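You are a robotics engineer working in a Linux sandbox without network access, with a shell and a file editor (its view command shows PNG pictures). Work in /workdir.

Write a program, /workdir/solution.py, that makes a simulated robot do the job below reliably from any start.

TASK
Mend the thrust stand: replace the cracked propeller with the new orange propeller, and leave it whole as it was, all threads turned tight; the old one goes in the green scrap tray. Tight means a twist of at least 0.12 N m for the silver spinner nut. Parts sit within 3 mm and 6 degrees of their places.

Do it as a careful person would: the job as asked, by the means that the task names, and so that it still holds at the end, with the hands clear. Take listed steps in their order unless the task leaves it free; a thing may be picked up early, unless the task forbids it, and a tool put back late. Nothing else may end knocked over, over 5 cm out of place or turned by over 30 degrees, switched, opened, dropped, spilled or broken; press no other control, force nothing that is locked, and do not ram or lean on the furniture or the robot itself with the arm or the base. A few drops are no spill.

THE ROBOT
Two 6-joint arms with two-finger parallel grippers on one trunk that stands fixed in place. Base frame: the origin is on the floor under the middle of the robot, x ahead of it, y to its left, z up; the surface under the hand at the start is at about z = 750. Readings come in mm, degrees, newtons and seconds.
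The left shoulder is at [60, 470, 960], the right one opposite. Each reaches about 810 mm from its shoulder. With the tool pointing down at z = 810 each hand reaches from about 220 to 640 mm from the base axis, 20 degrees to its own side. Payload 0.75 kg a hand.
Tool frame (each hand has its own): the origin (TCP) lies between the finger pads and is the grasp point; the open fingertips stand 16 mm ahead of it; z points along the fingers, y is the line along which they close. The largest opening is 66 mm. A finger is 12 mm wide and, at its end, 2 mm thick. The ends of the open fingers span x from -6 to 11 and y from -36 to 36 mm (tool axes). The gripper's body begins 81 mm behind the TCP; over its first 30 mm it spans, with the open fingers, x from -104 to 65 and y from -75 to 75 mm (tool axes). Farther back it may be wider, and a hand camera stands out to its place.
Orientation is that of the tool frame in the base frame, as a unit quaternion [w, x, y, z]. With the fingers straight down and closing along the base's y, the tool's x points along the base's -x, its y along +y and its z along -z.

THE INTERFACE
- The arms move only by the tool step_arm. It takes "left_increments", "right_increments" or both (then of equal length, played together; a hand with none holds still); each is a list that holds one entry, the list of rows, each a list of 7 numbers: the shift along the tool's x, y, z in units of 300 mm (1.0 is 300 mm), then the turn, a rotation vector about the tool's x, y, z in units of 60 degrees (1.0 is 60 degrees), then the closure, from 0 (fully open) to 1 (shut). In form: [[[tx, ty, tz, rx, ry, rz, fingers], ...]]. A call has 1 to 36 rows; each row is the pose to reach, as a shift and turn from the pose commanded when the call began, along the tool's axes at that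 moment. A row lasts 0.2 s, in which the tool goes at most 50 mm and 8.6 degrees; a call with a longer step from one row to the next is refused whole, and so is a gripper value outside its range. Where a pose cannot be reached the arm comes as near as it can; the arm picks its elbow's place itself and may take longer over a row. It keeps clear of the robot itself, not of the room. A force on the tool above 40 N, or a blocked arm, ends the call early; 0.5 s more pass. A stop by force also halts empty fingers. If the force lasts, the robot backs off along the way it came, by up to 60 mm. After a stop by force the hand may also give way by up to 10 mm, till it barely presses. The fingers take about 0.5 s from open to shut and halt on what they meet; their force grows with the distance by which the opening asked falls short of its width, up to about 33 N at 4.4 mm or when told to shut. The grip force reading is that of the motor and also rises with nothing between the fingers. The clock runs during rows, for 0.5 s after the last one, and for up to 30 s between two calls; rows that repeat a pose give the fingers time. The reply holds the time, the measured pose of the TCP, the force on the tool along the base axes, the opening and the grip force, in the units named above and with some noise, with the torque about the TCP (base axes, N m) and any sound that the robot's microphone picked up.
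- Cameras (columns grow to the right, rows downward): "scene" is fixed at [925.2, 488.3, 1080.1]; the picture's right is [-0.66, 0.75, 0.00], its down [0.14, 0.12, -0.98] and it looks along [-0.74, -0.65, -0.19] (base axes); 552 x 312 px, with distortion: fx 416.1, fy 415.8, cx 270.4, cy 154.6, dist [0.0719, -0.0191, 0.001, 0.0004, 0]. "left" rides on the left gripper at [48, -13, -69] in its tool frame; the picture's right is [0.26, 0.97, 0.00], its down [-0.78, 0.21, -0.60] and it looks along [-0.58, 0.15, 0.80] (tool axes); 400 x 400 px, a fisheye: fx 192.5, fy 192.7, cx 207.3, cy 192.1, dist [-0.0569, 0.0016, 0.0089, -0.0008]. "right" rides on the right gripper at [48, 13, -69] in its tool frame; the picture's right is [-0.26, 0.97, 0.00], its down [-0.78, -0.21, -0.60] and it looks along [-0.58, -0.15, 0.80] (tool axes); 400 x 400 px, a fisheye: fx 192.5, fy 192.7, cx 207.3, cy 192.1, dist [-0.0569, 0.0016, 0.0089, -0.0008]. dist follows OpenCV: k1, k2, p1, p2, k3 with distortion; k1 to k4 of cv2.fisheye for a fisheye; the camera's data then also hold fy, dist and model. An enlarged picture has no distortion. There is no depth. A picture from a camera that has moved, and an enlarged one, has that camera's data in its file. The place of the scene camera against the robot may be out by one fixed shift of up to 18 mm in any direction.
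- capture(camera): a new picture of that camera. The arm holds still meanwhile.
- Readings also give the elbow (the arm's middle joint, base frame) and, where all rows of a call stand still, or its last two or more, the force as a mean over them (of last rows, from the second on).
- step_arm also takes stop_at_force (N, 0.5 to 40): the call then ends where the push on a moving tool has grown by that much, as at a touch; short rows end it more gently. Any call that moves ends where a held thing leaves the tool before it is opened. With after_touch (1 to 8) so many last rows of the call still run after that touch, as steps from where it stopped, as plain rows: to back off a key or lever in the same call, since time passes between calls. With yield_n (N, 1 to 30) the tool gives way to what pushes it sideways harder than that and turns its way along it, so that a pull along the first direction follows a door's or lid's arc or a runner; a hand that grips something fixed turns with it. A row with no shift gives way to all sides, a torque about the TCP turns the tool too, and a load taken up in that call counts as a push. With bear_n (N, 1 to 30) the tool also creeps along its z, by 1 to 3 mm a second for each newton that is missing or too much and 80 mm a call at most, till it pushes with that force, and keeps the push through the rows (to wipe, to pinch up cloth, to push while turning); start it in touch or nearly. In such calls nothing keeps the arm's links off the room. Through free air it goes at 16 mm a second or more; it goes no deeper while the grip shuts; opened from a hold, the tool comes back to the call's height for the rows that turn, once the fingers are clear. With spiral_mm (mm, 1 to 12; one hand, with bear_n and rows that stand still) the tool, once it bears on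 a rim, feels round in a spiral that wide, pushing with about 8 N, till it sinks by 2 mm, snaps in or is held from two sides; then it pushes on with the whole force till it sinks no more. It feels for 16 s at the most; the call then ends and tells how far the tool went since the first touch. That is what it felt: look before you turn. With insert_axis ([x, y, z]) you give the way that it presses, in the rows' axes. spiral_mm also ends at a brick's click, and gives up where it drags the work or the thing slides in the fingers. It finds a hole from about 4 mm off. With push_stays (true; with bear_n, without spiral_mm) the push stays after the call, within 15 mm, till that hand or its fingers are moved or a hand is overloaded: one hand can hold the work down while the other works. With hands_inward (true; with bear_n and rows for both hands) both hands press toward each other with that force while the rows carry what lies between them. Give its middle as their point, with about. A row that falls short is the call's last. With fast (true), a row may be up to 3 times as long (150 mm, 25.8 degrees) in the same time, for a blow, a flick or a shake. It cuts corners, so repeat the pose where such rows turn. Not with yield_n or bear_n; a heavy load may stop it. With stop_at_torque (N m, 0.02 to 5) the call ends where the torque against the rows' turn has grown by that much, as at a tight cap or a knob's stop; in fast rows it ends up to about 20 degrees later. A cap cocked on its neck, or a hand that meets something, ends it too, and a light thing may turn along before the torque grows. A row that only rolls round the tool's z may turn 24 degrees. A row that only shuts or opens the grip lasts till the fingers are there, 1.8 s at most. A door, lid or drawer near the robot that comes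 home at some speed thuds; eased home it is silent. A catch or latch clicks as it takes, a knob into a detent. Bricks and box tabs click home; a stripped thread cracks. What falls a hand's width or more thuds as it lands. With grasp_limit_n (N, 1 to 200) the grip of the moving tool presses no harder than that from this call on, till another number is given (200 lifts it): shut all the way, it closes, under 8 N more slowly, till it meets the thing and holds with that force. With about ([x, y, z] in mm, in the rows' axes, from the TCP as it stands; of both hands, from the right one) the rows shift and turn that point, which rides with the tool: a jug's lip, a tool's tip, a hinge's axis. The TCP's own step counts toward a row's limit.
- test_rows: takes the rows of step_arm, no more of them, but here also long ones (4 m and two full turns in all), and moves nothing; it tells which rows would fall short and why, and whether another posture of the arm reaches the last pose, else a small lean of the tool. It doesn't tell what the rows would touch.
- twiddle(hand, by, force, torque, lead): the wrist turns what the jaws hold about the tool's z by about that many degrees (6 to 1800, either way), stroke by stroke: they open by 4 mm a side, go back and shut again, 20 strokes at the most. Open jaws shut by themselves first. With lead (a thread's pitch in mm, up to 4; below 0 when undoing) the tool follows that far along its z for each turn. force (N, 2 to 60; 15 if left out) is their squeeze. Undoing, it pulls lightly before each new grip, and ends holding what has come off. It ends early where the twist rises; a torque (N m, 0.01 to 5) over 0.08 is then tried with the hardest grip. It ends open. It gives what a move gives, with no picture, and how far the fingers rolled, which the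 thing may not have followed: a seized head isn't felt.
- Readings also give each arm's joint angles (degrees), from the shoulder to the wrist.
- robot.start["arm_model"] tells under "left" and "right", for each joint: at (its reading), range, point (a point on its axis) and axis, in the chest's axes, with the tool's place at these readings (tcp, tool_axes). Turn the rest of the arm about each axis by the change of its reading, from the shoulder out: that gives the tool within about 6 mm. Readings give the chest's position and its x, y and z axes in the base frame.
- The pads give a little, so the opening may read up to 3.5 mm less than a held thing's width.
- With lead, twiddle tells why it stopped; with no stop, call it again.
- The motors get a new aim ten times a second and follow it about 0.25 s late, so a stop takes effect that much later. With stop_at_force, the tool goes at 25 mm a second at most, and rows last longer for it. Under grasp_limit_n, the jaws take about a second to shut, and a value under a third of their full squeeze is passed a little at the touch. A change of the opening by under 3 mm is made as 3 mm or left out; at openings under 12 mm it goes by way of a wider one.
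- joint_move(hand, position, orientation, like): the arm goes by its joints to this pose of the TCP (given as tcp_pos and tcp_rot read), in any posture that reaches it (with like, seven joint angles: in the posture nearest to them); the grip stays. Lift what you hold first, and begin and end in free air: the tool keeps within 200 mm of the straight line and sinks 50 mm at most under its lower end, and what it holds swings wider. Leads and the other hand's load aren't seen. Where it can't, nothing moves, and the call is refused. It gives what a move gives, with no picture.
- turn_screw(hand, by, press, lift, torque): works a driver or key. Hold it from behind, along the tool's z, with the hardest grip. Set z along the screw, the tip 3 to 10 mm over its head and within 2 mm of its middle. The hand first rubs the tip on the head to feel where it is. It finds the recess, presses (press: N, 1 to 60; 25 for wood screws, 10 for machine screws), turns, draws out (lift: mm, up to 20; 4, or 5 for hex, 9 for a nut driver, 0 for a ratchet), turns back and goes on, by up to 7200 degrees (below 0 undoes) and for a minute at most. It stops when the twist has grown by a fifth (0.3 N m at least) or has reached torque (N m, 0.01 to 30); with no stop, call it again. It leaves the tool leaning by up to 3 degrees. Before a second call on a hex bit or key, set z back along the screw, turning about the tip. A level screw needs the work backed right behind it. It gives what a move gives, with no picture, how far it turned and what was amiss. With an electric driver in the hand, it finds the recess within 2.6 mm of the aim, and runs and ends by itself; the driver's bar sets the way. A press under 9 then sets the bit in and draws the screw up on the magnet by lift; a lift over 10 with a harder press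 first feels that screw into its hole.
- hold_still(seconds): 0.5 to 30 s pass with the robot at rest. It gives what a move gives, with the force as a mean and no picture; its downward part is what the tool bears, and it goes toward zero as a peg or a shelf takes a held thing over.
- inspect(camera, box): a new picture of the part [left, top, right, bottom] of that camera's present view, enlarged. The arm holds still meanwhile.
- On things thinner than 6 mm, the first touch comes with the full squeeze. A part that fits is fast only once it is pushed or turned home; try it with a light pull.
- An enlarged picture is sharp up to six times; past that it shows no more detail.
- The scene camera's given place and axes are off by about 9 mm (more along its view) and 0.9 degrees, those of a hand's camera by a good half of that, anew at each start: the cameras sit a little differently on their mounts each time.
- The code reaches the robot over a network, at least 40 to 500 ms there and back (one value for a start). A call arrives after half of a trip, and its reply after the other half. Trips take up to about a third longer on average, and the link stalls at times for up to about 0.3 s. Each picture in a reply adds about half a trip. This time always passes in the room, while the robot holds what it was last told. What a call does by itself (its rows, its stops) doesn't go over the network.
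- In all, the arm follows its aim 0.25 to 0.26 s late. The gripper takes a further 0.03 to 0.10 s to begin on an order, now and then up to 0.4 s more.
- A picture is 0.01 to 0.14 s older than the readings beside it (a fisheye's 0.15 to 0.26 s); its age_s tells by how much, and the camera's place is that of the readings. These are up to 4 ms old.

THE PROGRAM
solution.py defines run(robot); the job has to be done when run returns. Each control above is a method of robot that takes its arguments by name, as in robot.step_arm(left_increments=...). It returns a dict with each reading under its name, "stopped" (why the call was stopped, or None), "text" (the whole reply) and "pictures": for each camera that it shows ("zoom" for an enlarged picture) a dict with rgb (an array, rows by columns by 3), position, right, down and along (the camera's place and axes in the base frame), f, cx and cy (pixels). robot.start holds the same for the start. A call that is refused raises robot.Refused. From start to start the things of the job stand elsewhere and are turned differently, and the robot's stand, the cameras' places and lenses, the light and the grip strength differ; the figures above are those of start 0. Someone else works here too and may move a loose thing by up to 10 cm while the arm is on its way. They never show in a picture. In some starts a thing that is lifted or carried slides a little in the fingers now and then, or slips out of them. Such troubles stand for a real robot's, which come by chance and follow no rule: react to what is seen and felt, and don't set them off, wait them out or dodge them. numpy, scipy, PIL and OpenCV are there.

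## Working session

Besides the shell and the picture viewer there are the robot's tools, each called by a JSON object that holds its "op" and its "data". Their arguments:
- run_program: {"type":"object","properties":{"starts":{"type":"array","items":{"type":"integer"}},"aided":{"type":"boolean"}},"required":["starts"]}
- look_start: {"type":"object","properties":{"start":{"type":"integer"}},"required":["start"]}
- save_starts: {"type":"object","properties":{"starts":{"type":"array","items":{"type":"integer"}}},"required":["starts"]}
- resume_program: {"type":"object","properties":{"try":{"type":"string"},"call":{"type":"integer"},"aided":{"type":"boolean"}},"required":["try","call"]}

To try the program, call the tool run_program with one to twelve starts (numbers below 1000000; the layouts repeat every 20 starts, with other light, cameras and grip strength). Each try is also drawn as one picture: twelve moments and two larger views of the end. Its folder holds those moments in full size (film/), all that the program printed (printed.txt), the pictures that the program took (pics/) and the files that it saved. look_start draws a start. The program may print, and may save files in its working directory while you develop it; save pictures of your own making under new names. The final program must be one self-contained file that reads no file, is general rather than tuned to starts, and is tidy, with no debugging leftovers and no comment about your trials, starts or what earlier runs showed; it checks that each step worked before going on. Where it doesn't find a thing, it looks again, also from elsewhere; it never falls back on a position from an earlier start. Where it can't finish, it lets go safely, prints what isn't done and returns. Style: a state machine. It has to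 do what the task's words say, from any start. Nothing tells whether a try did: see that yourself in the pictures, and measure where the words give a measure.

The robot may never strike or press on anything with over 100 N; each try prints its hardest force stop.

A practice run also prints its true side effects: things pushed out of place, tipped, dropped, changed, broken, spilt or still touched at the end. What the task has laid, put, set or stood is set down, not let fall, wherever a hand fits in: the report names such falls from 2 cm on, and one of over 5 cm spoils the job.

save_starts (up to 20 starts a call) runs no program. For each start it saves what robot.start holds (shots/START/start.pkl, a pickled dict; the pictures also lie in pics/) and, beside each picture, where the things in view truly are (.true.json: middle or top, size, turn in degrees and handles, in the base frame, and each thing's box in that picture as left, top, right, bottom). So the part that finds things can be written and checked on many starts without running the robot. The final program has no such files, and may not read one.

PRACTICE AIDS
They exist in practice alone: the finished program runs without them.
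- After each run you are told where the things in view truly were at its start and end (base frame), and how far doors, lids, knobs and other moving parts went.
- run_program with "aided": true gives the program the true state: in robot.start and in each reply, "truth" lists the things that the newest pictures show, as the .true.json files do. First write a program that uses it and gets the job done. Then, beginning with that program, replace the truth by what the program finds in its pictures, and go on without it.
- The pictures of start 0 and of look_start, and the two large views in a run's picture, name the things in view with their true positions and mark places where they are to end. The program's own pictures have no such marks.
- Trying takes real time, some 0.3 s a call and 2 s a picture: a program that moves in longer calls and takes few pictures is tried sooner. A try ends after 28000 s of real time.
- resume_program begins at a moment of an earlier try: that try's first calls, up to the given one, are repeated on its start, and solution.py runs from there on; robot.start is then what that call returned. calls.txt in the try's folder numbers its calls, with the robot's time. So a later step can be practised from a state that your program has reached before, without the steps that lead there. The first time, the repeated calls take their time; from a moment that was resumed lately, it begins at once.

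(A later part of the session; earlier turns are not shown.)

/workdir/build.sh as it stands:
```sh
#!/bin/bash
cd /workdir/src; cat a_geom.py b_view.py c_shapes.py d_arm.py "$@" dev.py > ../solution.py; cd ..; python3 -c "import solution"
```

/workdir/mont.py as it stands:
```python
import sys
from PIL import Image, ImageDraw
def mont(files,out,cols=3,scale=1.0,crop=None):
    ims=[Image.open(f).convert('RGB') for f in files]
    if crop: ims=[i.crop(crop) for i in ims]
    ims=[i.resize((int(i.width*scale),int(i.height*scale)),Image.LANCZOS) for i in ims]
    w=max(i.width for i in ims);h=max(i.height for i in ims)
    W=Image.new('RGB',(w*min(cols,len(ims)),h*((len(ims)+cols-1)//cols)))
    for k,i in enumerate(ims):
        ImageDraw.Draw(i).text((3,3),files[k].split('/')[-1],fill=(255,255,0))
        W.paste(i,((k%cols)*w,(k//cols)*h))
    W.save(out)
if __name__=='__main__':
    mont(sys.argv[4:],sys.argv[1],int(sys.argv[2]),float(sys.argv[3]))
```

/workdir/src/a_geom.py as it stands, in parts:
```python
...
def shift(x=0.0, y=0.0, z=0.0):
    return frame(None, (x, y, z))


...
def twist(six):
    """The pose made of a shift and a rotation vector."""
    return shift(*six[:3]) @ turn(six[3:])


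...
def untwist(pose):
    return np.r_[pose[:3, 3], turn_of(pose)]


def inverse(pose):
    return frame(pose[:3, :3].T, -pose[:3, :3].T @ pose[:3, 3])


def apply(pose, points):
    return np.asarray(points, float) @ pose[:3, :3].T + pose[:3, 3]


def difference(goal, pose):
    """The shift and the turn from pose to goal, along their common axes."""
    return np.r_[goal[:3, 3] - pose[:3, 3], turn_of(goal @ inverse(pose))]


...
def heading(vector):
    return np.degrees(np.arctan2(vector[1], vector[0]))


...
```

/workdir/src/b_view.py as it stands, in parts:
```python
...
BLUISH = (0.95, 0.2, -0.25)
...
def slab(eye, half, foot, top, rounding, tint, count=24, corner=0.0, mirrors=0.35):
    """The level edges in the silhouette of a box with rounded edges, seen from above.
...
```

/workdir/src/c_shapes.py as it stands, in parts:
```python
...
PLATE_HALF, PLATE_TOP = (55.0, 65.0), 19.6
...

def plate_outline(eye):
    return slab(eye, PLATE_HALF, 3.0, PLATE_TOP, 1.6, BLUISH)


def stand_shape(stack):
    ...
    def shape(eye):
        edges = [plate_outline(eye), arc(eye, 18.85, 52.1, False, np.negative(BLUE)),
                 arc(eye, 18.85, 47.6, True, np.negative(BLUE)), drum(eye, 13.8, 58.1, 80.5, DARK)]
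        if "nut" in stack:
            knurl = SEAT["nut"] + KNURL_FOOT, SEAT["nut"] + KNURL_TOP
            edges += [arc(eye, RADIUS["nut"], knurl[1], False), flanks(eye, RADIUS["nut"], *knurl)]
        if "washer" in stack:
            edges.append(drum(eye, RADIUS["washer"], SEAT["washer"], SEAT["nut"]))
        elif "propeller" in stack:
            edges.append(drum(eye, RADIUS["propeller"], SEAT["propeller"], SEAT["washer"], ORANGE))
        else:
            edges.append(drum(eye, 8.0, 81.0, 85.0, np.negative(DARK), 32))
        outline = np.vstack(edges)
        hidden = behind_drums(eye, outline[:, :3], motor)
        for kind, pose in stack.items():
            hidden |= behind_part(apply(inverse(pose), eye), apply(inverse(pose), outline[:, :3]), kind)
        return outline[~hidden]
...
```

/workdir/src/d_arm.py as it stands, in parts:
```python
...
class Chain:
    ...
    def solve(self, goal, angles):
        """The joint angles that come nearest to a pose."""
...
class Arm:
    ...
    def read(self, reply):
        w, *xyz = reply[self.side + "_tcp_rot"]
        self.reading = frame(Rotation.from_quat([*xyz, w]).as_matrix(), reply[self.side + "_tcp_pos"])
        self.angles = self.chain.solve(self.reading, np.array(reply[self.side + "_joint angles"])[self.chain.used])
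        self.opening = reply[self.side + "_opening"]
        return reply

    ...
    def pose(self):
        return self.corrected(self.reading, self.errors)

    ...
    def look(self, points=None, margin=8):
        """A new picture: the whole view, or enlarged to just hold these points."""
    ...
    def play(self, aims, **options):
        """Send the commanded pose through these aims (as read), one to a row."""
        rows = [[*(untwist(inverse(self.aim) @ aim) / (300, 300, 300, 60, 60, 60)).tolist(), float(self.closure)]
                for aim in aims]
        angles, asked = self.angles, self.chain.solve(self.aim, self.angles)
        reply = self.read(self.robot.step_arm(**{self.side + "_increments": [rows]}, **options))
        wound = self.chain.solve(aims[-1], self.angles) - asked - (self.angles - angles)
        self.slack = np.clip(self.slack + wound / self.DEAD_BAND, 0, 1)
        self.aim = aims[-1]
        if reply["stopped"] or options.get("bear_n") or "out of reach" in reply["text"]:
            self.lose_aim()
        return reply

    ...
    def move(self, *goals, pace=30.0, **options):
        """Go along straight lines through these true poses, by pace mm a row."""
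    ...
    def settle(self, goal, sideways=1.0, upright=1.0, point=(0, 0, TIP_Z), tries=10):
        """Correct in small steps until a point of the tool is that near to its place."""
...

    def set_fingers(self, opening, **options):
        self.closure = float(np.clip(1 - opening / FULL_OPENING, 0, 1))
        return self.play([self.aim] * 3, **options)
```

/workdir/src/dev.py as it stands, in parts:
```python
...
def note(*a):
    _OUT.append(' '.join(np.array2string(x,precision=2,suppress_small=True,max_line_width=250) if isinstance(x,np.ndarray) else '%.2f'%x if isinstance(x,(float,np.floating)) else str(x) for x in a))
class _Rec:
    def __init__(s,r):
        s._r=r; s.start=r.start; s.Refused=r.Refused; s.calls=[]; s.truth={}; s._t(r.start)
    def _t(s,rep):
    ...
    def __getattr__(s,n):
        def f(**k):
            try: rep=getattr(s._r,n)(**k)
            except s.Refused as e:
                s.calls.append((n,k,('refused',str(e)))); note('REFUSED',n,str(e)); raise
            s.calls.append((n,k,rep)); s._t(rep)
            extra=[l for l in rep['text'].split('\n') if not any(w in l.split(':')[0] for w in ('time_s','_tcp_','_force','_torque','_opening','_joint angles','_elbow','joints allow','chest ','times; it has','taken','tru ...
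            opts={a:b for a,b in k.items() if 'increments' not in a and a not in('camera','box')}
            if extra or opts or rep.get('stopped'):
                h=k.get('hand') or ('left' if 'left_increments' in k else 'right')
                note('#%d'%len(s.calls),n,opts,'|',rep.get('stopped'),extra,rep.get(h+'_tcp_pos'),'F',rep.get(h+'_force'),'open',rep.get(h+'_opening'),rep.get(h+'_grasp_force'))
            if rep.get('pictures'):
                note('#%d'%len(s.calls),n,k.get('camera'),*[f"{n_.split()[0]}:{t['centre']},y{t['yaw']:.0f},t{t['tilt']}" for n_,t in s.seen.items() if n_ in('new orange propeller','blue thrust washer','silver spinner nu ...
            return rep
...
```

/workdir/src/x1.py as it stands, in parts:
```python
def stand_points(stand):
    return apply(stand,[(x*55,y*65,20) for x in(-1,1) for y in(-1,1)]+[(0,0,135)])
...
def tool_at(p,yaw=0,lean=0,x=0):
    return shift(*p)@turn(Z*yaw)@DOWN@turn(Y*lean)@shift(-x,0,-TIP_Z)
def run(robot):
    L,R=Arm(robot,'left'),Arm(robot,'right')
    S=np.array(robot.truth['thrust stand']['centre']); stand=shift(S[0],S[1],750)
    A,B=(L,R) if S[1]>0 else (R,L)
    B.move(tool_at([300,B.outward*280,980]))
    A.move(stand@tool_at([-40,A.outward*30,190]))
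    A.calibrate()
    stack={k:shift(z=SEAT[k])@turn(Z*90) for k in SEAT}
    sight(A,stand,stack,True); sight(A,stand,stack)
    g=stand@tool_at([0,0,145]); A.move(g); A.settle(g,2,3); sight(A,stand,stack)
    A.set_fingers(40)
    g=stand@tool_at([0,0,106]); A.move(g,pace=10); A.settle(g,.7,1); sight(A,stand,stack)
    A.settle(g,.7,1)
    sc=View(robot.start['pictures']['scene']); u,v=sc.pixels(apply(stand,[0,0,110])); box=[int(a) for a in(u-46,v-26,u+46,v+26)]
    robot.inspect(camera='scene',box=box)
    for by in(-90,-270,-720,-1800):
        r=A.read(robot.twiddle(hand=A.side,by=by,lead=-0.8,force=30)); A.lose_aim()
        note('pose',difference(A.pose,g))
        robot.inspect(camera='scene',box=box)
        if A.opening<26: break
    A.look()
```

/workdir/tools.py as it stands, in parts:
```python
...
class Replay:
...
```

View /workdir/tmp/a.png

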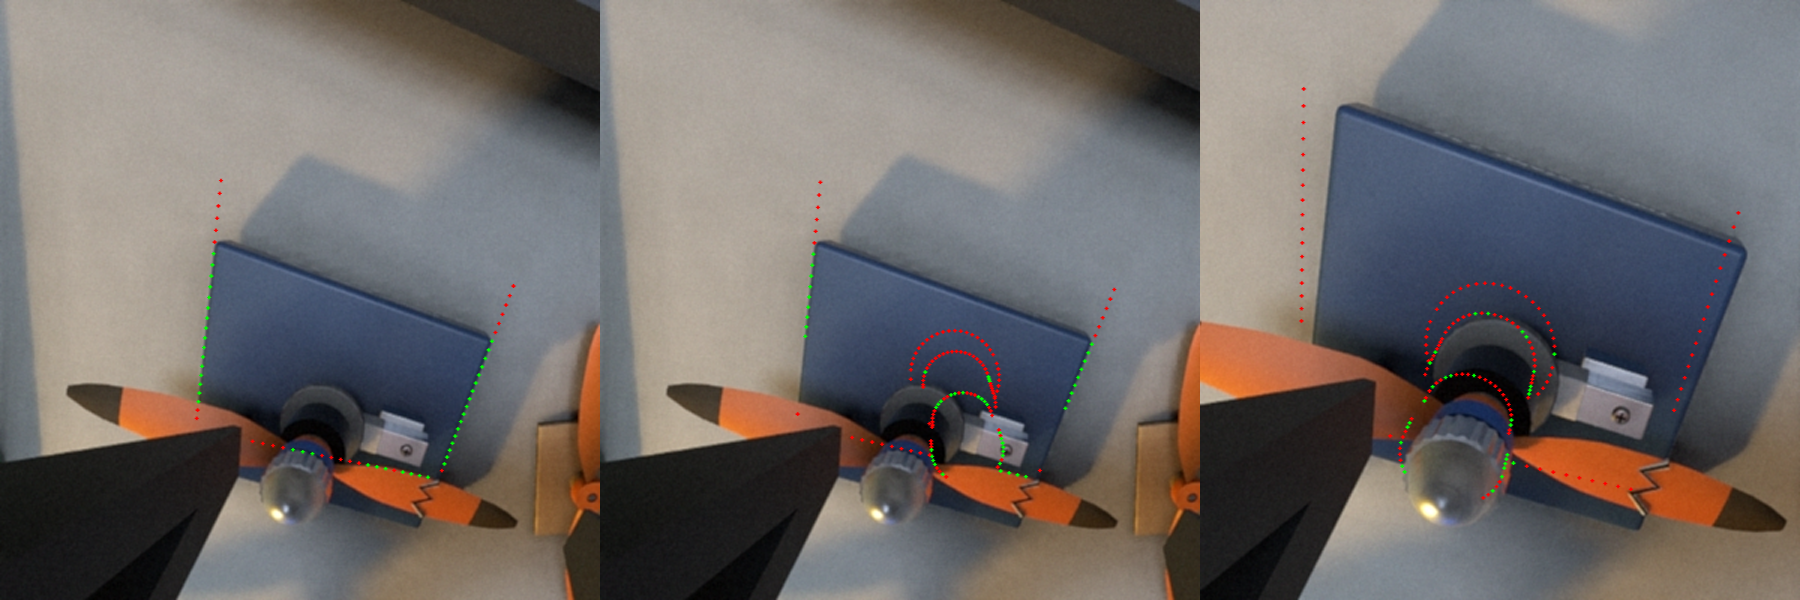

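```bash
cd /workdir/src; python3 - <<'E'
s=open('c_shapes.py').read()
s=s.replace('''def plate_outline(eye):
    return slab(eye, PLATE_HALF, 3.0, PLATE_TOP, 1.6, BLUISH)
''','''def plate_outline(eye, mirrors=0.0):
    return slab(eye, PLATE_HALF, 3.0, PLATE_TOP, 1.6, BLUISH, mirrors=mirrors)
''').replace("edges = [plate_outline(eye), ","edges = [plate_outline(eye, 0.35), ")
open('c_shapes.py','w').write(s)
s=open('x1.py').read()
s=s.replace("[-40,A.outward*30,190]","[20,A.outward*10,180]")
open('x1.py','w').write(s)
E
../build.sh x1.py
```

```text
(no output)
```

{"op": "run_program", "data": {"starts": [7], "aided": true}}

```text
start 7: the program ran to its end; ended at 258 s after 23 calls; force stops 0; side effects: ts stand is still touched; picture: runs/006_start7/film.png
truly, at the start (base frame, mm): new orange propeller middle [327.0, 176.0, 772.0], turned 24.0 degrees; blue thrust washer middle [325.0, 30.0, 848.0], turned -90.0 degrees; silver spinner nut middle [325.0, 30.0, 867.0], turned -90.0 degrees; cracked propeller middle [325.0, 30.0, 839.0], turned -90.0 degrees; green scrap tray top [346.0, -190.0, 754.0], turned -89.0 degrees; propeller peg middle [327.0, 176.0, 763.0], turned -66.0 degrees; thrust stand middle [325.0, 30.0, 806.0], turned -90.0 degrees; green scrap tray middle [346.0, -190.0, 761.0], turned -89.0 degrees; red propeller nut middle [586.0, -179.0, 947.0], turned -90.0 degrees; motor bell middle [586.0, -179.0, 925.0], turned to 0.0 degrees (shut 0.0, open 360.0); roll stick middle [295.0, 402.0, 816.0], turned to -0.0 degrees (shut -25.0, open 25.0); long-nose pliers middle [595.0, -205.0, 759.0], turned -85.0 degrees; pliers handle middle [612.0, -189.0, 759.0], turned to -0.0 degrees (shut 0.0, open 35.0); transmitter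 power button middle [295.0, 450.0, 792.0], slid to -0.0 (shut 0.0, open 2.0); radio transmitter middle [317.0, 450.0, 771.0], turned -90.0 degrees; blue spudger middle [652.0, -143.0, 757.0], turned -106.0 degrees
truly, at the end (base frame, mm): new orange propeller middle [327.0, 176.0, 772.0], turned 24.0 degrees; blue thrust washer middle [325.0, 30.0, 848.0], turned 13.0 degrees; silver spinner nut middle [325.0, 30.0, 868.0], turned -108.0 degrees; cracked propeller middle [325.0, 30.0, 839.0], turned -70.0 degrees; green scrap tray top [346.0, -190.0, 754.0], turned -89.0 degrees; thrust stand middle [325.0, 30.0, 806.0], turned -90.0 degrees; propeller peg middle [327.0, 176.0, 763.0], turned -66.0 degrees; green scrap tray middle [346.0, -190.0, 761.0], turned -89.0 degrees; red propeller nut middle [586.0, -179.0, 947.0], turned -90.0 degrees; motor bell middle [586.0, -179.0, 925.0], turned to 0.0 degrees (shut 0.0, open 360.0); long-nose pliers middle [595.0, -205.0, 759.0], turned -85.0 degrees; pliers handle middle [612.0, -189.0, 759.0], turned to -0.0 degrees (shut 0.0, open 35.0); roll stick middle [295.0, 402.0, 816.0], turned to -0.0 degrees (shut -25.0, open 25.0); blue spudger middle [652.0, -143.0, 757.0], turned -106.0 degrees; spare radio receiver middle [570.0, -494.0, 763.0], turned -63.0 degrees; radio transmitter middle [317.0, 450.0, 771.0], turned -90.0 degrees
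truly, parts that move: motor bell turns from 0 (shut) to 360 (open) degrees: 0 at the start, 0 to 0 on the way, 0 at the end; roll stick turns from -25 (shut) to 25 (open) degrees: -0 at the start, -0 to -0 on the way, -0 at the end; pliers handle turns from 0 (shut) to 35 (open) degrees: -0 at the start, -0 to -0 on the way, -0 at the end; transmitter power button slides from 0 (shut) to 2 (open) mm: -0 at the start, -0 to -0 on the way, -0 at the end; motor bell turns from 0 (shut) to 360 (open) degrees: 0 at the start, 0 to 0 on the way, 0 at the end; motor bell turns from 0 (shut) to 360 (open) degrees: 0 at the start, 0 to 0 on the way, 0 at the end
```

```bash
cd /workdir; sed -i "s/            if rep.get('pictures'):/            tr={n_:(t['centre'],t['yaw'],t['tilt']) for n_,t in s.seen.items() if n_ in('new orange propeller','blue thrust washer','silver spinner nut','cracked propeller','thrust stand','propeller peg','green scrap tray')}\n            ch={k_:v for k_,v in tr.items() if s.old.get(k_)!=v}; s.old.update(tr)\n            if rep.get('pictures'):/; s/\*\[f\"{n_.split()\[0\]}.*$/*[f'{k_}:{v}' for k_,v in ch.items()])/; s/s.calls=\[\]; /s.calls=[]; s.old={}; /; s/'time_s',/'time_s','mean force',/" src/dev.py; cat $(ls -d runs/* | tail -1)/notes.txt | sed 's/new:.*silver/silver/; s/cracked:.*//'
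```

```text
#3 inspect left silver:[325.0, 30.0, 867.0],y-90,t0 
calibrate left 1.00 72 [-3.48  0.83  1.49  0.   -0.02 -0.41]
#4 inspect left silver:[325.0, 30.0, 867.0],y-90,t0 
sight 0.93 175 [-3.61 -0.44  1.95 -2.23  2.45  3.13]
#5 inspect left silver:[325.0, 30.0, 867.0],y-90,t0 
sight 0.95 178 [ 0.29  0.07 -0.18 -0.04  0.11 -0.  ]
  settle [-0.06  0.98  1.67 -0.23  0.05 -0.11]
#7 inspect left silver:[325.0, 30.0, 867.0],y-90,t0 
sight 0.89 161 [ 0.15 -0.84  0.49 -0.13 -0.01  0.04]
#8 step_arm {} | None ['left_mean force: [1.99, -2.71, 2.3]', 'right_mean force: [2.99, 3.55, 0.88]'] [328.8, 29.2, 905.8] F [2.0, -3.7, 3.0] open 40.00 0.00
  settle [ 1.39 -1.71  3.5  -0.61 -0.2  -0.18]
  settle [ 1.23 -1.75  3.95 -0.49 -0.42  0.05]
  settle [-0.49 -0.66  2.3  -0.37  0.03  0.06]
  settle [-0.41  0.38 -0.46  0.09  0.03 -0.05]
#13 inspect left silver:[325.0, 30.0, 867.0],y-90,t0 
sight 0.89 153 [ 0.03  0.42 -0.67  0.13 -0.   -0.03]
  settle [-0.44 -0.07  0.21 -0.04  0.03 -0.02]
#14 inspect scene silver:[325.0, 30.0, 867.0],y-90,t0 
#15 twiddle {'hand': 'left', 'by': -90, 'lead': -0.8, 'force': 30} | None ['left_mean force: [2.39, -4.3, 0.45]', 'right_mean force: [1.17, 0.97, -0.18]', 'fingers rolled: -89.0', 'strokes: 3'] [326.5, 28.6, 871.2] F [1.9, -5.2, 0.6] open 35.90 0.00
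pose [-1.37 -1.62  0.19 -0.51  0.35 72.44]
#16 inspect scene silver:[325.0, 30.0, 867.0],y-4,t0 
#17 twiddle {'hand': 'left', 'by': -270, 'lead': -0.8, 'force': 30} | None ['left_mean force: [1.79, -2.89, 0.55]', 'right_mean force: [0.03, 0.27, 0.21]', 'fingers rolled: -134.0', 'strokes: 4'] [328.8, 27.2, 864.4] F [2.3, -2.0, 0.2] open 65.60 0.00
pose [  0.97  -2.99  -6.65   0.85   1.19 119.05]
#18 inspect scene silver:[325.0, 30.0, 868.0],y114,t0 
#19 twiddle {'hand': 'left', 'by': -720, 'lead': -0.8, 'force': 30} | None ['left_mean force: [1.39, -2.56, 0.15]', 'right_mean force: [-0.05, 0.15, -0.11]', 'fingers rolled: -130.0', 'strokes: 3'] [327.8, 32.3, 854.0] F [2.2, -2.4, 0.6] open 66.00 0.10
pose [  0.18   1.82 -16.67   0.95   2.25  70.45]
#20 inspect scene silver:[325.0, 30.0, 868.0],y-137,t0 
#21 twiddle {'hand': 'left', 'by': -1800, 'lead': -0.8, 'force': 30} | the arm has no room for the strokes ['left_mean force: [-2.09, 0.31, 3.66]', 'right_mean force: [0.07, -0.13, 0.06]', 'fingers rolled: -106.0', 'strokes: 4', 'stopped: the arm has no room for the strokes'] [327.9, 28.7, 838.8] F [-1.7, -0.1, 3.3] open 27.90 30.20
pose [  0.44  -1.63 -31.95   2.32   2.64 120.2 ]
#22 inspect scene silver:[325.0, 30.0, 868.0],y-108,t0 
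#23 capture left silver:[325.0, 30.0, 868.0],y-108,t0 
```

```bash
cd /workdir; tail -10 runs/006_start7/calls.txt; python3 -c "
from tools import *
r=Replay('006_start7')
for i in (12,14,16,18,20):
    if 'left_joint angles' in r.calls[i][2]: print(r.calls[i][0],[l for l in r.calls[i][2]['text'].split('\n') if l.startswith('left')][4:], [k for k in r.calls[i][2] if not k.startswith(('left','right'))])
"; python3 mont.py tmp/a.png 3 1 $(ls runs/006_start7/pics/*zoom.png | tail -5) $(ls runs/006_start7/pics/*left.png | tail -1)
```

```text
14 13.2 s inspect
15 40.4 s twiddle
16 40.6 s inspect
17 116.6 s twiddle
18 116.9 s inspect
19 183.1 s twiddle
20 183.2 s inspect
21 257.5 s twiddle
22 257.6 s inspect
23 257.8 s capture
twiddle ['left_torque: [0.11, 0.04, -0.07]', 'left_opening: 35.9', 'left_grasp_force: 0.0', 'left_joint angles: [60.0, 37.4, 0.0, 70.4, -3.1, 72.1, 129.5]', 'left_elbow: [175.0, 271.1, 1161.8]'] ['stopped', 'text', 'time_s', 'chest position', 'chest axes', 'fingers rolled', 'strokes', 'truth', 'pictures']
twiddle ['left_torque: [0.1, 0.02, -0.03]', 'left_opening: 65.6', 'left_grasp_force: 0.0', 'left_joint angles: [59.5, 38.9, 0.0, 68.9, -2.2, 72.8, 175.3]', 'left_elbow: [179.0, 268.2, 1156.1]'] ['stopped', 'text', 'time_s', 'chest position', 'chest axes', 'fingers rolled', 'strokes', 'truth', 'pictures']
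twiddle ['left_torque: [0.08, 0.02, 0.02]', 'left_opening: 66.0', 'left_grasp_force: 0.1', 'left_joint angles: [59.0, 39.1, 0.0, 70.7, -1.2, 71.4, 125.8]', 'left_elbow: [181.1, 267.9, 1155.0]'] ['stopped', 'text', 'time_s', 'chest position', 'chest axes', 'fingers rolled', 'strokes', 'truth', 'pictures']
twiddle ['left_torque: [-0.06, -0.09, 0.11]', 'left_opening: 27.9', 'left_grasp_force: 30.2', 'left_joint angles: [58.9, 40.8, 0.0, 70.7, -0.4, 69.6, 175.1]', 'left_elbow: [184.2, 263.9, 1147.9]'] ['stopped', 'text', 'time_s', 'chest position', 'chest axes', 'fingers rolled', 'strokes', 'truth', 'pictures']
```

View /workdir/tmp/a.png

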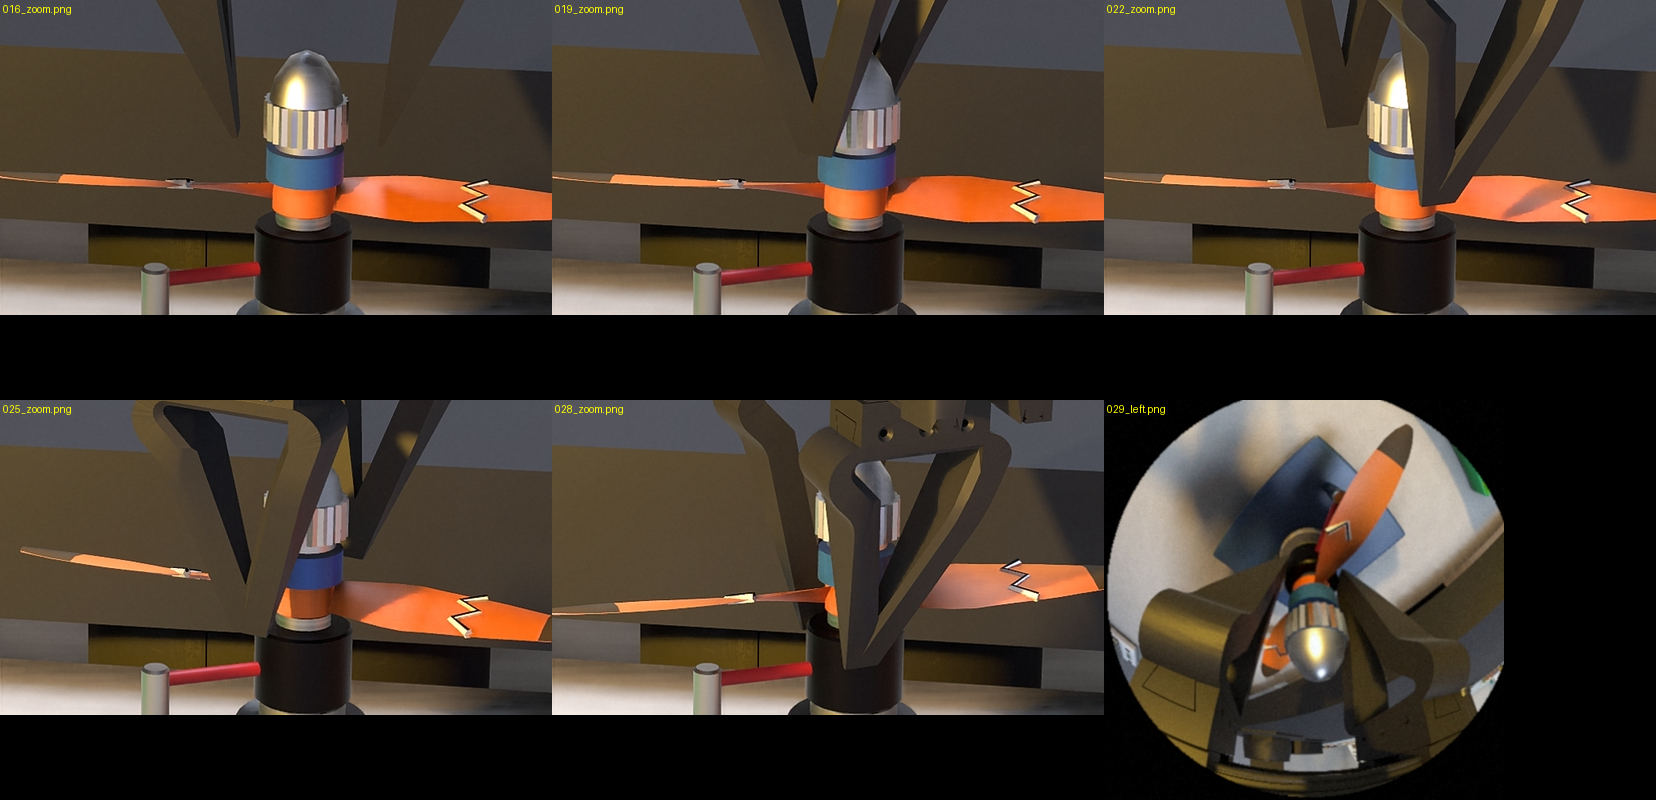

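```bash
cd /workdir/src; python3 - <<'E'
s=open('d_arm.py').read()
s=s.replace('''        rows = [[*(untwist(inverse(self.aim) @ aim) / (300, 300, 300, 60, 60, 60)).tolist(), float(self.closure)]
                for aim in aims]
''','''        steps = np.array([untwist(inverse(self.aim) @ aim) for aim in aims])
        steps[:, 5] = np.unwrap(steps[:, 5], period=360)
        rows = [[*(step / (300, 300, 300, 60, 60, 60)).tolist(), float(self.closure)] for step in steps]
''')
s=s.replace('''        wound = self.chain.solve(aims[-1], self.angles) - asked''','''        self.torque = reply[self.side + "_torque"] @ self.reading[:3, 2]
        wound = self.chain.solve(aims[-1], self.angles) - asked''')
s=s.replace('''    def set_fingers(''','''    def roll_room(self, sign):
        """How far the wrist can still roll that way about the tool's z."""
        sense = np.sign(self.chain.axes[-1] @ self.chain.tool[:3, 2])
        return self.chain.limits[-1, 1] - 10 - sign * sense * self.angles[-1]

    def roll(self, by, advance=0.0, pace=22.0, **options):
        """Roll about the tool's z and advance along it, by pace degrees a row."""
        count = int(abs(by) / pace) + 1
        shares = [*(np.arange(1, count + 1) / count), 1]
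        return self.play([self.aim @ twist(np.array([0, 0, advance, 0, 0, by]) * s) for s in shares], **options)

    def set_fingers(''')
open('d_arm.py','w').write(s)
s=open('x1.py').read()
s=s[:s.index("    for by in(-90")]+'''    z=106
    for k in range(12):
        A.roll(A.roll_room(1))
        yaw=heading(-A.pose[:3,0]); g=stand@tool_at([0,0,z],yaw)
        A.settle(g,.8,1)
        r=A.set_fingers(0); p0=A.pose
        by=-A.roll_room(-1); r=A.roll(by,by/360*.8); p1=A.pose
        note('stroke',k,by,'moved',difference(p1,p0),'tq',A.torque,'lag',untwist(inverse(A.reading)@A.aim),r[A.side+'_force'],A.opening)
        robot.inspect(camera='scene',box=box)
        aim=A.aim; r=A.play([aim@shift(z=-d) for d in(5,10,15,15)]); p2=A.pose
        note('pull',difference(p2,p1),r[A.side+'_force'])
        if p2[2,3]-p1[2,3]>4: break
        A.play([aim]*2); A.set_fingers(36); z+=.7
    robot.inspect(camera='scene',box=box)
    g=stand@tool_at([0,0,135],heading(-A.pose[:3,0])); A.move(g,pace=8)
    A.roll(heading(-A.pose[:3,0])%360)
    robot.inspect(camera='scene',box=box)
    A.look(stand_points(stand)); A.look(apply(A.pose,[(-16,-16,16),(16,16,-10)]))
'''
open('x1.py','w').write(s)
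E
../build.sh x1.py
```

```text
(no output)
```

{"op": "run_program", "data": {"starts": [7], "aided": true}}

```text
start 7: the program ran to its end; ended at 72 s after 54 calls; force stops 0; side effects: none; picture: runs/007_start7/film.png
truly, at the start (base frame, mm): new orange propeller middle [327.0, 176.0, 772.0], turned 24.0 degrees; blue thrust washer middle [325.0, 30.0, 848.0], turned -90.0 degrees; silver spinner nut middle [325.0, 30.0, 867.0], turned -90.0 degrees; cracked propeller middle [325.0, 30.0, 839.0], turned -90.0 degrees; green scrap tray top [346.0, -190.0, 754.0], turned -89.0 degrees; propeller peg middle [327.0, 176.0, 763.0], turned -66.0 degrees; thrust stand middle [325.0, 30.0, 806.0], turned -90.0 degrees; green scrap tray middle [346.0, -190.0, 761.0], turned -89.0 degrees; red propeller nut middle [586.0, -179.0, 947.0], turned -90.0 degrees; motor bell middle [586.0, -179.0, 925.0], turned to 0.0 degrees (shut 0.0, open 360.0); roll stick middle [295.0, 402.0, 816.0], turned to -0.0 degrees (shut -25.0, open 25.0); long-nose pliers middle [595.0, -205.0, 759.0], turned -85.0 degrees; pliers handle middle [612.0, -189.0, 759.0], turned to -0.0 degrees (shut 0.0, open 35.0); transmitter power button middle [295.0, 450.0, 792.0], slid to -0.0 (shut 0.0, open 2.0); radio transmitter middle [317.0, 450.0, 771.0], turned -90.0 degrees; blue spudger middle [652.0, -143.0, 757.0], turned -106.0 degrees
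truly, at the end (base frame, mm): new orange propeller middle [327.0, 176.0, 772.0], turned 24.0 degrees; blue thrust washer middle [322.0, 43.0, 848.0], turned -89.0 degrees; silver spinner nut middle [322.0, 42.0, 869.0], turned 24.0 degrees; cracked propeller middle [322.0, 43.0, 839.0], turned -89.0 degrees; green scrap tray top [346.0, -190.0, 754.0], turned -89.0 degrees; thrust stand middle [322.0, 42.0, 806.0], turned -89.0 degrees; propeller peg middle [327.0, 176.0, 763.0], turned -66.0 degrees; green scrap tray middle [346.0, -190.0, 761.0], turned -89.0 degrees; red propeller nut middle [586.0, -179.0, 947.0], turned -90.0 degrees; motor bell middle [586.0, -179.0, 925.0], turned to 0.0 degrees (shut 0.0, open 360.0); long-nose pliers middle [595.0, -205.0, 759.0], turned -85.0 degrees; roll stick middle [295.0, 402.0, 816.0], turned to -0.0 degrees (shut -25.0, open 25.0); voltage checker middle [660.0, 151.0, 756.0], turned -10.0 degrees; pliers handle middle [612.0, -189.0, 759.0], turned to -0.0 degrees (shut 0.0, open 35.0); spare radio receiver middle [570.0, -494.0, 763.0], turned -63.0 degrees; blue spudger middle [652.0, -143.0, 757.0], turned -106.0 degrees
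truly, parts that move: motor bell turns from 0 (shut) to 360 (open) degrees: 0 at the start, 0 to 0 on the way, 0 at the end; roll stick turns from -25 (shut) to 25 (open) degrees: -0 at the start, -0 to -0 on the way, -0 at the end; pliers handle turns from 0 (shut) to 35 (open) degrees: -0 at the start, -0 to -0 on the way, -0 at the end; transmitter power button slides from 0 (shut) to 2 (open) mm: -0 at the start, -0 to -0 on the way, -0 at the end; motor bell turns from 0 (shut) to 360 (open) degrees: 0 at the start, 0 to 0 on the way, 0 at the end; motor bell turns from 0 (shut) to 360 (open) degrees: 0 at the start, 0 to 0 on the way, 0 at the end
```

```bash
cd /workdir; cat $(ls -d runs/* | tail -1)/notes.txt | grep -v settle | tail -n +11; grep -c settle $(ls -d runs/* | tail -1)/notes.txt
```

```text
#18 inspect scene
stroke 0 -328.11 moved [  0.08  -0.48   0.66  -0.08  -0.16 -32.46] tq 0.12 lag [-2.88  0.35 -1.96 -0.06 -0.09 -0.59] [3.4, -4.5, 0.1] 21.20
#25 inspect scene
pull [-4.21  6.19  0.51  1.97  1.13  0.18] [-2.5, 2.3, -14.6]
stroke 1 -329.57 moved [  4.79  -2.74   2.09  -0.78  -1.23 -30.94] tq 0.10 lag [-2.61  3.87 -4.48 -0.5  -0.43 -0.37] [5.7, -7.1, -5.2] 16.00
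#34 inspect scene
pull [-8.26  6.93 -0.54  2.35  1.86  0.16] [-2.9, 6.3, -18.0]
stroke 2 -330.30 moved [ -5.69  -3.5    2.44   0.38  -0.08 -30.45] tq 0.07 lag [-1.15  2.67 -3.26 -0.22  0.03 -0.19] [2.7, -4.4, -0.8] 0.00
#47 inspect scene
pull [-3.06  2.11  5.48  0.95  0.74 -0.02] [0.3, -0.4, -4.0]
#49 inspect scene
#52 inspect scene
#53 inspect left
#54 inspect left
24
```

```bash
cd /workdir; python3 mont.py tmp/a.png 3 1 $(ls runs/007_start7/pics/*zoom.png | tail -8 | sed -n '1,4p;6p;7p'); grep -v inspect runs/007_start7/notes.txt | tail -24;  python3 -c "
from tools import *
r=Replay('007_start7')
for i,(n,k,rep) in enumerate(r.calls):
    if n=='inspect' and i>15: print(i+1,[(t['name'][:6],t.get('centre'),t.get('yaw'),t.get('tilt')) for t in rep.get('truth',[]) if t['name'][:3] in('sil','thr')], list(rep))
"
```

```text
  settle [-0.33  0.66 -0.55  0.19 -0.03 -0.03]
  settle [ 0.17  0.55 -0.45  0.18 -0.03 -0.03]
sight 0.86 149 [-0.4   0.25 -1.18  0.09  0.06 -0.01]
  settle [ 0.58  0.27  0.74  0.09 -0.08 -0.02]
  settle [ 0.22 -0.38  2.06  0.06 -0.03  0.  ]
  settle [-0.92 -0.13 -0.38 -0.06  0.26  0.28]
  settle [-0.19  1.07 -0.45  0.22  0.03  0.02]
  settle [ 0.08  0.2  -0.53 -0.08 -0.11  0.04]
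stroke 0 -328.11 moved [  0.08  -0.48   0.66  -0.08  -0.16 -32.46] tq 0.12 lag [-2.88  0.35 -1.96 -0.06 -0.09 -0.59] [3.4, -4.5, 0.1] 21.20
pull [-4.21  6.19  0.51  1.97  1.13  0.18] [-2.5, 2.3, -14.6]
  settle [ 2.79 -2.23  1.05 -0.83 -0.17  0.  ]
  settle [-0.24  0.2   1.09  0.06  0.24 -0.03]
  settle [-0.06  0.35 -0.45  0.09 -0.02 -0.05]
stroke 1 -329.57 moved [  4.79  -2.74   2.09  -0.78  -1.23 -30.94] tq 0.10 lag [-2.61  3.87 -4.48 -0.5  -0.43 -0.37] [5.7, -7.1, -5.2] 16.00
pull [-8.26  6.93 -0.54  2.35  1.86  0.16] [-2.9, 6.3, -18.0]
  settle [22.29 15.54 -6.65  1.43 -0.89  0.  ]
  settle [20.86 16.2  -6.65  1.72 -0.57  2.4 ]
  settle [-45.13 -30.89   2.32  -1.74   1.64  -3.93]
  settle [ 1.68  1.41  4.01 -0.17  0.24  0.46]
  settle [-0.11 -1.65  0.48 -0.28 -0.08 -0.02]
  settle [-0.31 -1.21  0.06 -0.17 -0.13 -0.02]
  settle [-0.27 -0.58  0.07  0.01  0.04 -0.03]
stroke 2 -330.30 moved [ -5.69  -3.5    2.44   0.38  -0.08 -30.45] tq 0.07 lag [-1.15  2.67 -3.26 -0.22  0.03 -0.19] [2.7, -4.4, -0.8] 0.00
pull [-3.06  2.11  5.48  0.95  0.74 -0.02] [0.3, -0.4, -4.0]
17 [('silver', [325.0, 30.0, 867.0], -90.0, 0), ('thrust', [325.0, 30.0, 806.0], -90.0, 0)] ['stopped', 'text', '1.63 times; it has an f, cx and cy of its own', 'truth', 'pictures']
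18 [('silver', [325.0, 30.0, 867.0], -90.0, 0), ('thrust', [325.0, 30.0, 806.0], -90.0, 0)] ['stopped', 'text', '6.02 times; it has an f, cx and cy of its own', 'truth', 'pictures']
25 [('silver', [325.0, 30.0, 868.0], -140.0, 0), ('thrust', [325.0, 30.0, 806.0], -90.0, 0)] ['stopped', 'text', '6.02 times; it has an f, cx and cy of its own', 'truth', 'pictures']
34 [('silver', [330.0, 38.0, 870.0], 103.0, 1), ('thrust', [330.0, 37.0, 807.0], -84.0, 1)] ['stopped', 'text', '6.02 times; it has an f, cx and cy of its own', 'truth', 'pictures']
47 [('silver', [322.0, 42.0, 869.0], 24.0, 0), ('thrust', [322.0, 42.0, 806.0], -89.0, 0)] ['stopped', 'text', '6.02 times; it has an f, cx and cy of its own', 'truth', 'pictures']
49 [('silver', [322.0, 42.0, 869.0], 24.0, 0), ('thrust', [322.0, 42.0, 806.0], -89.0, 0)] ['stopped', 'text', '6.02 times; it has an f, cx and cy of its own', 'truth', 'pictures']
52 [('silver', [322.0, 42.0, 869.0], 24.0, 0), ('thrust', [322.0, 42.0, 806.0], -89.0, 0)] ['stopped', 'text', '6.02 times; it has an f, cx and cy of its own', 'truth', 'pictures']
53 [('silver', [322.0, 42.0, 869.0], 24.0, 0), ('thrust', [322.0, 42.0, 806.0], -89.0, 0)] ['stopped', 'text', '1.81 times; it has an f, cx and cy of its own', 'truth', 'pictures']
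54 [('silver', [322.0, 42.0, 869.0], 24.0, 0), ('thrust', [322.0, 42.0, 806.0], -89.0, 0)] ['stopped', 'text', '3.72 times; it has an f, cx and cy of its own', 'truth', 'pictures']
```

View /workdir/tmp/a.png

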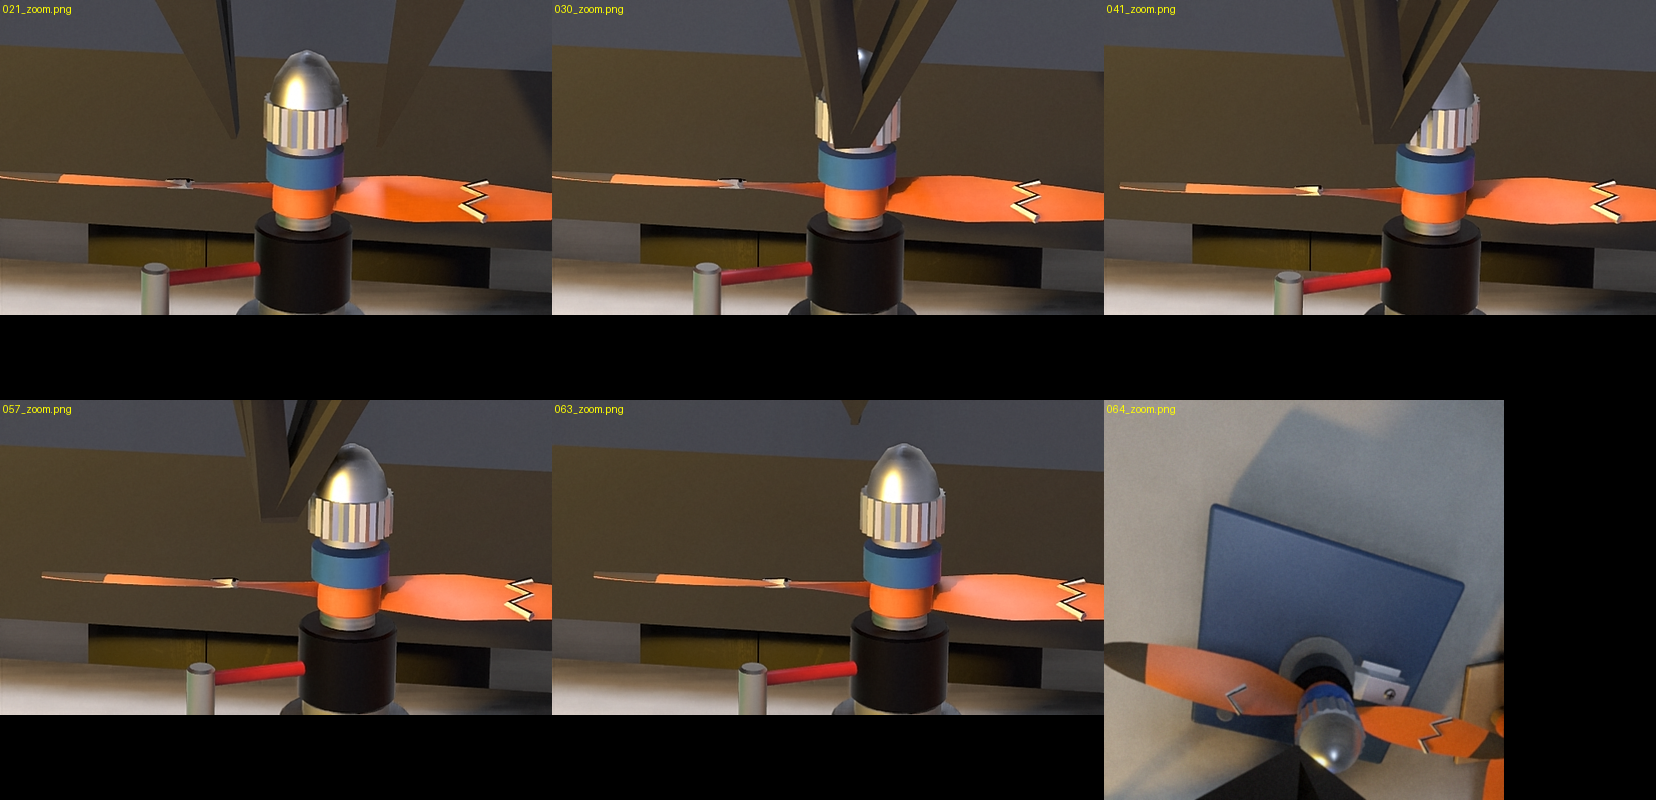

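```bash
cd /workdir; python3 -c "
from tools import *
r=Replay('007_start7')
for i,(n,k,rep) in enumerate(r.calls):
    if n=='step_arm' and 23<=i+1<42: 
        rows=np.array(k['left_increments'][0]); print(i+1,len(rows),rows[-1]*[300,300,300,60,60,60,1],rep['left_tcp_pos'],rep['left_joint angles'],rep['left_force'],rep['left_opening'],rep['time_s'])
"
```

```text
23 3 [0. 0. 0. 0. 0. 0. 1.] [327.3, 29.6, 871.8] [60.0, 37.7, 0.0, 69.6, -3.4, 73.2, -163.5] [1.6, -3.3, 0.4] 22.8 25.7
24 16 [   0.      0.     -0.73    0.     -0.   -328.11    1.  ] [327.3, 29.2, 872.3] [60.1, 37.7, 0.0, 69.6, -3.5, 73.2, 164.1] [3.4, -4.5, 0.1] 21.2 29.5
26 4 [ -0.   0. -15.   0.   0.   0.   1.] [323.3, 35.5, 872.9] [60.1, 37.8, 0.0, 69.4, -3.5, 75.5, 164.4] [-2.5, 2.3, -14.6] 21.2 31.1
27 2 [ 0.  0. 15.  0.  0.  0.  1.] [323.4, 35.3, 872.7] [60.2, 37.7, 0.0, 69.5, -3.6, 75.4, 164.4] [0.5, -1.1, 6.3] 21.2 32.1
28 3 [0.   0.   0.   0.   0.   0.   0.45] [326.4, 29.9, 872.5] [60.2, 37.7, 0.0, 69.5, -3.6, 73.6, 164.6] [3.9, -7.1, 1.1] 36.2 33.5
29 16 [  0.     0.     0.     0.     0.   329.39   0.45] [325.5, 31.9, 871.2] [60.2, 37.7, 0.0, 69.9, -3.7, 73.8, -164.3] [-1.9, 3.3, -2.3] 36.2 37.4
30 2 [ 5.42 -0.47 -3.39 -0.59  1.14 -0.07  0.45] [328.3, 29.7, 871.1] [60.0, 37.7, 0.0, 69.8, -3.6, 72.8, -164.6] [-0.2, 0.2, -2.0] 36.2 38.4
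31 2 [-0.25 -0.09 -1.06 -0.12 -0.22  0.02  0.45] [328.2, 29.6, 872.6] [59.9, 37.7, 0.0, 69.5, -3.5, 73.2, -164.7] [-3.5, 4.4, -2.2] 36.2 39.4
32 3 [0. 0. 0. 0. 0. 0. 1.] [330.0, 29.5, 873.4] [59.7, 37.6, 0.0, 69.5, -3.3, 73.0, -164.9] [0.6, -1.7, 0.5] 16.8 41.0
33 16 [   0.      0.     -0.73    0.     -0.   -329.57    1.  ] [334.6, 26.8, 875.3] [59.5, 37.6, 0.0, 69.2, -3.4, 72.1, 164.0] [5.7, -7.1, -5.2] 16.0 44.8
35 4 [  0.   0. -15.   0.   0.   0.   1.] [326.6, 33.9, 874.8] [59.7, 37.7, 0.0, 69.2, -3.1, 75.1, 164.3] [-2.9, 6.3, -18.0] 16.0 46.5
36 2 [-0.  0. 15.  0.  0.  0.  1.] [327.7, 30.9, 874.1] [59.8, 37.7, 0.0, 69.3, -3.2, 74.0, 164.3] [0.8, -1.3, 1.1] 15.8 47.7
37 3 [0.   0.   0.   0.   0.   0.   0.45] [328.5, 29.9, 874.3] [59.8, 37.7, 0.0, 69.2, -3.2, 73.8, 164.5] [-2.3, 3.6, -0.9] 35.9 49.1
38 16 [  0.     0.     0.    -0.     0.   329.16   0.45] [306.2, 14.7, 879.2] [62.3, 37.2, 0.0, 69.2, -1.9, 73.4, -163.9] [-9.1, -1.2, 1.2] 34.7 52.9
39 4 [  3.65 -26.05   7.55   1.61  -0.43   0.07   0.45] [307.5, 14.1, 879.2] [62.3, 37.1, 0.0, 69.2, -2.1, 73.0, -166.3] [-9.2, -9.5, 6.0] 33.8 54.4
40 4 [  0.56 -25.4    8.01   1.59  -1.06  -2.31   0.45] [372.6, 60.5, 871.0] [54.9, 38.1, 0.0, 69.4, -6.0, 73.6, -166.2] [0.3, -0.4, 1.4] 35.9 56.0
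41 7 [-10.47  51.53 -15.07  -2.61   1.21   3.83   0.45] [326.4, 28.4, 868.9] [60.3, 38.0, 0.0, 69.8, -3.8, 72.7, -165.7] [6.1, -10.5, -1.4] 35.9 58.1
```

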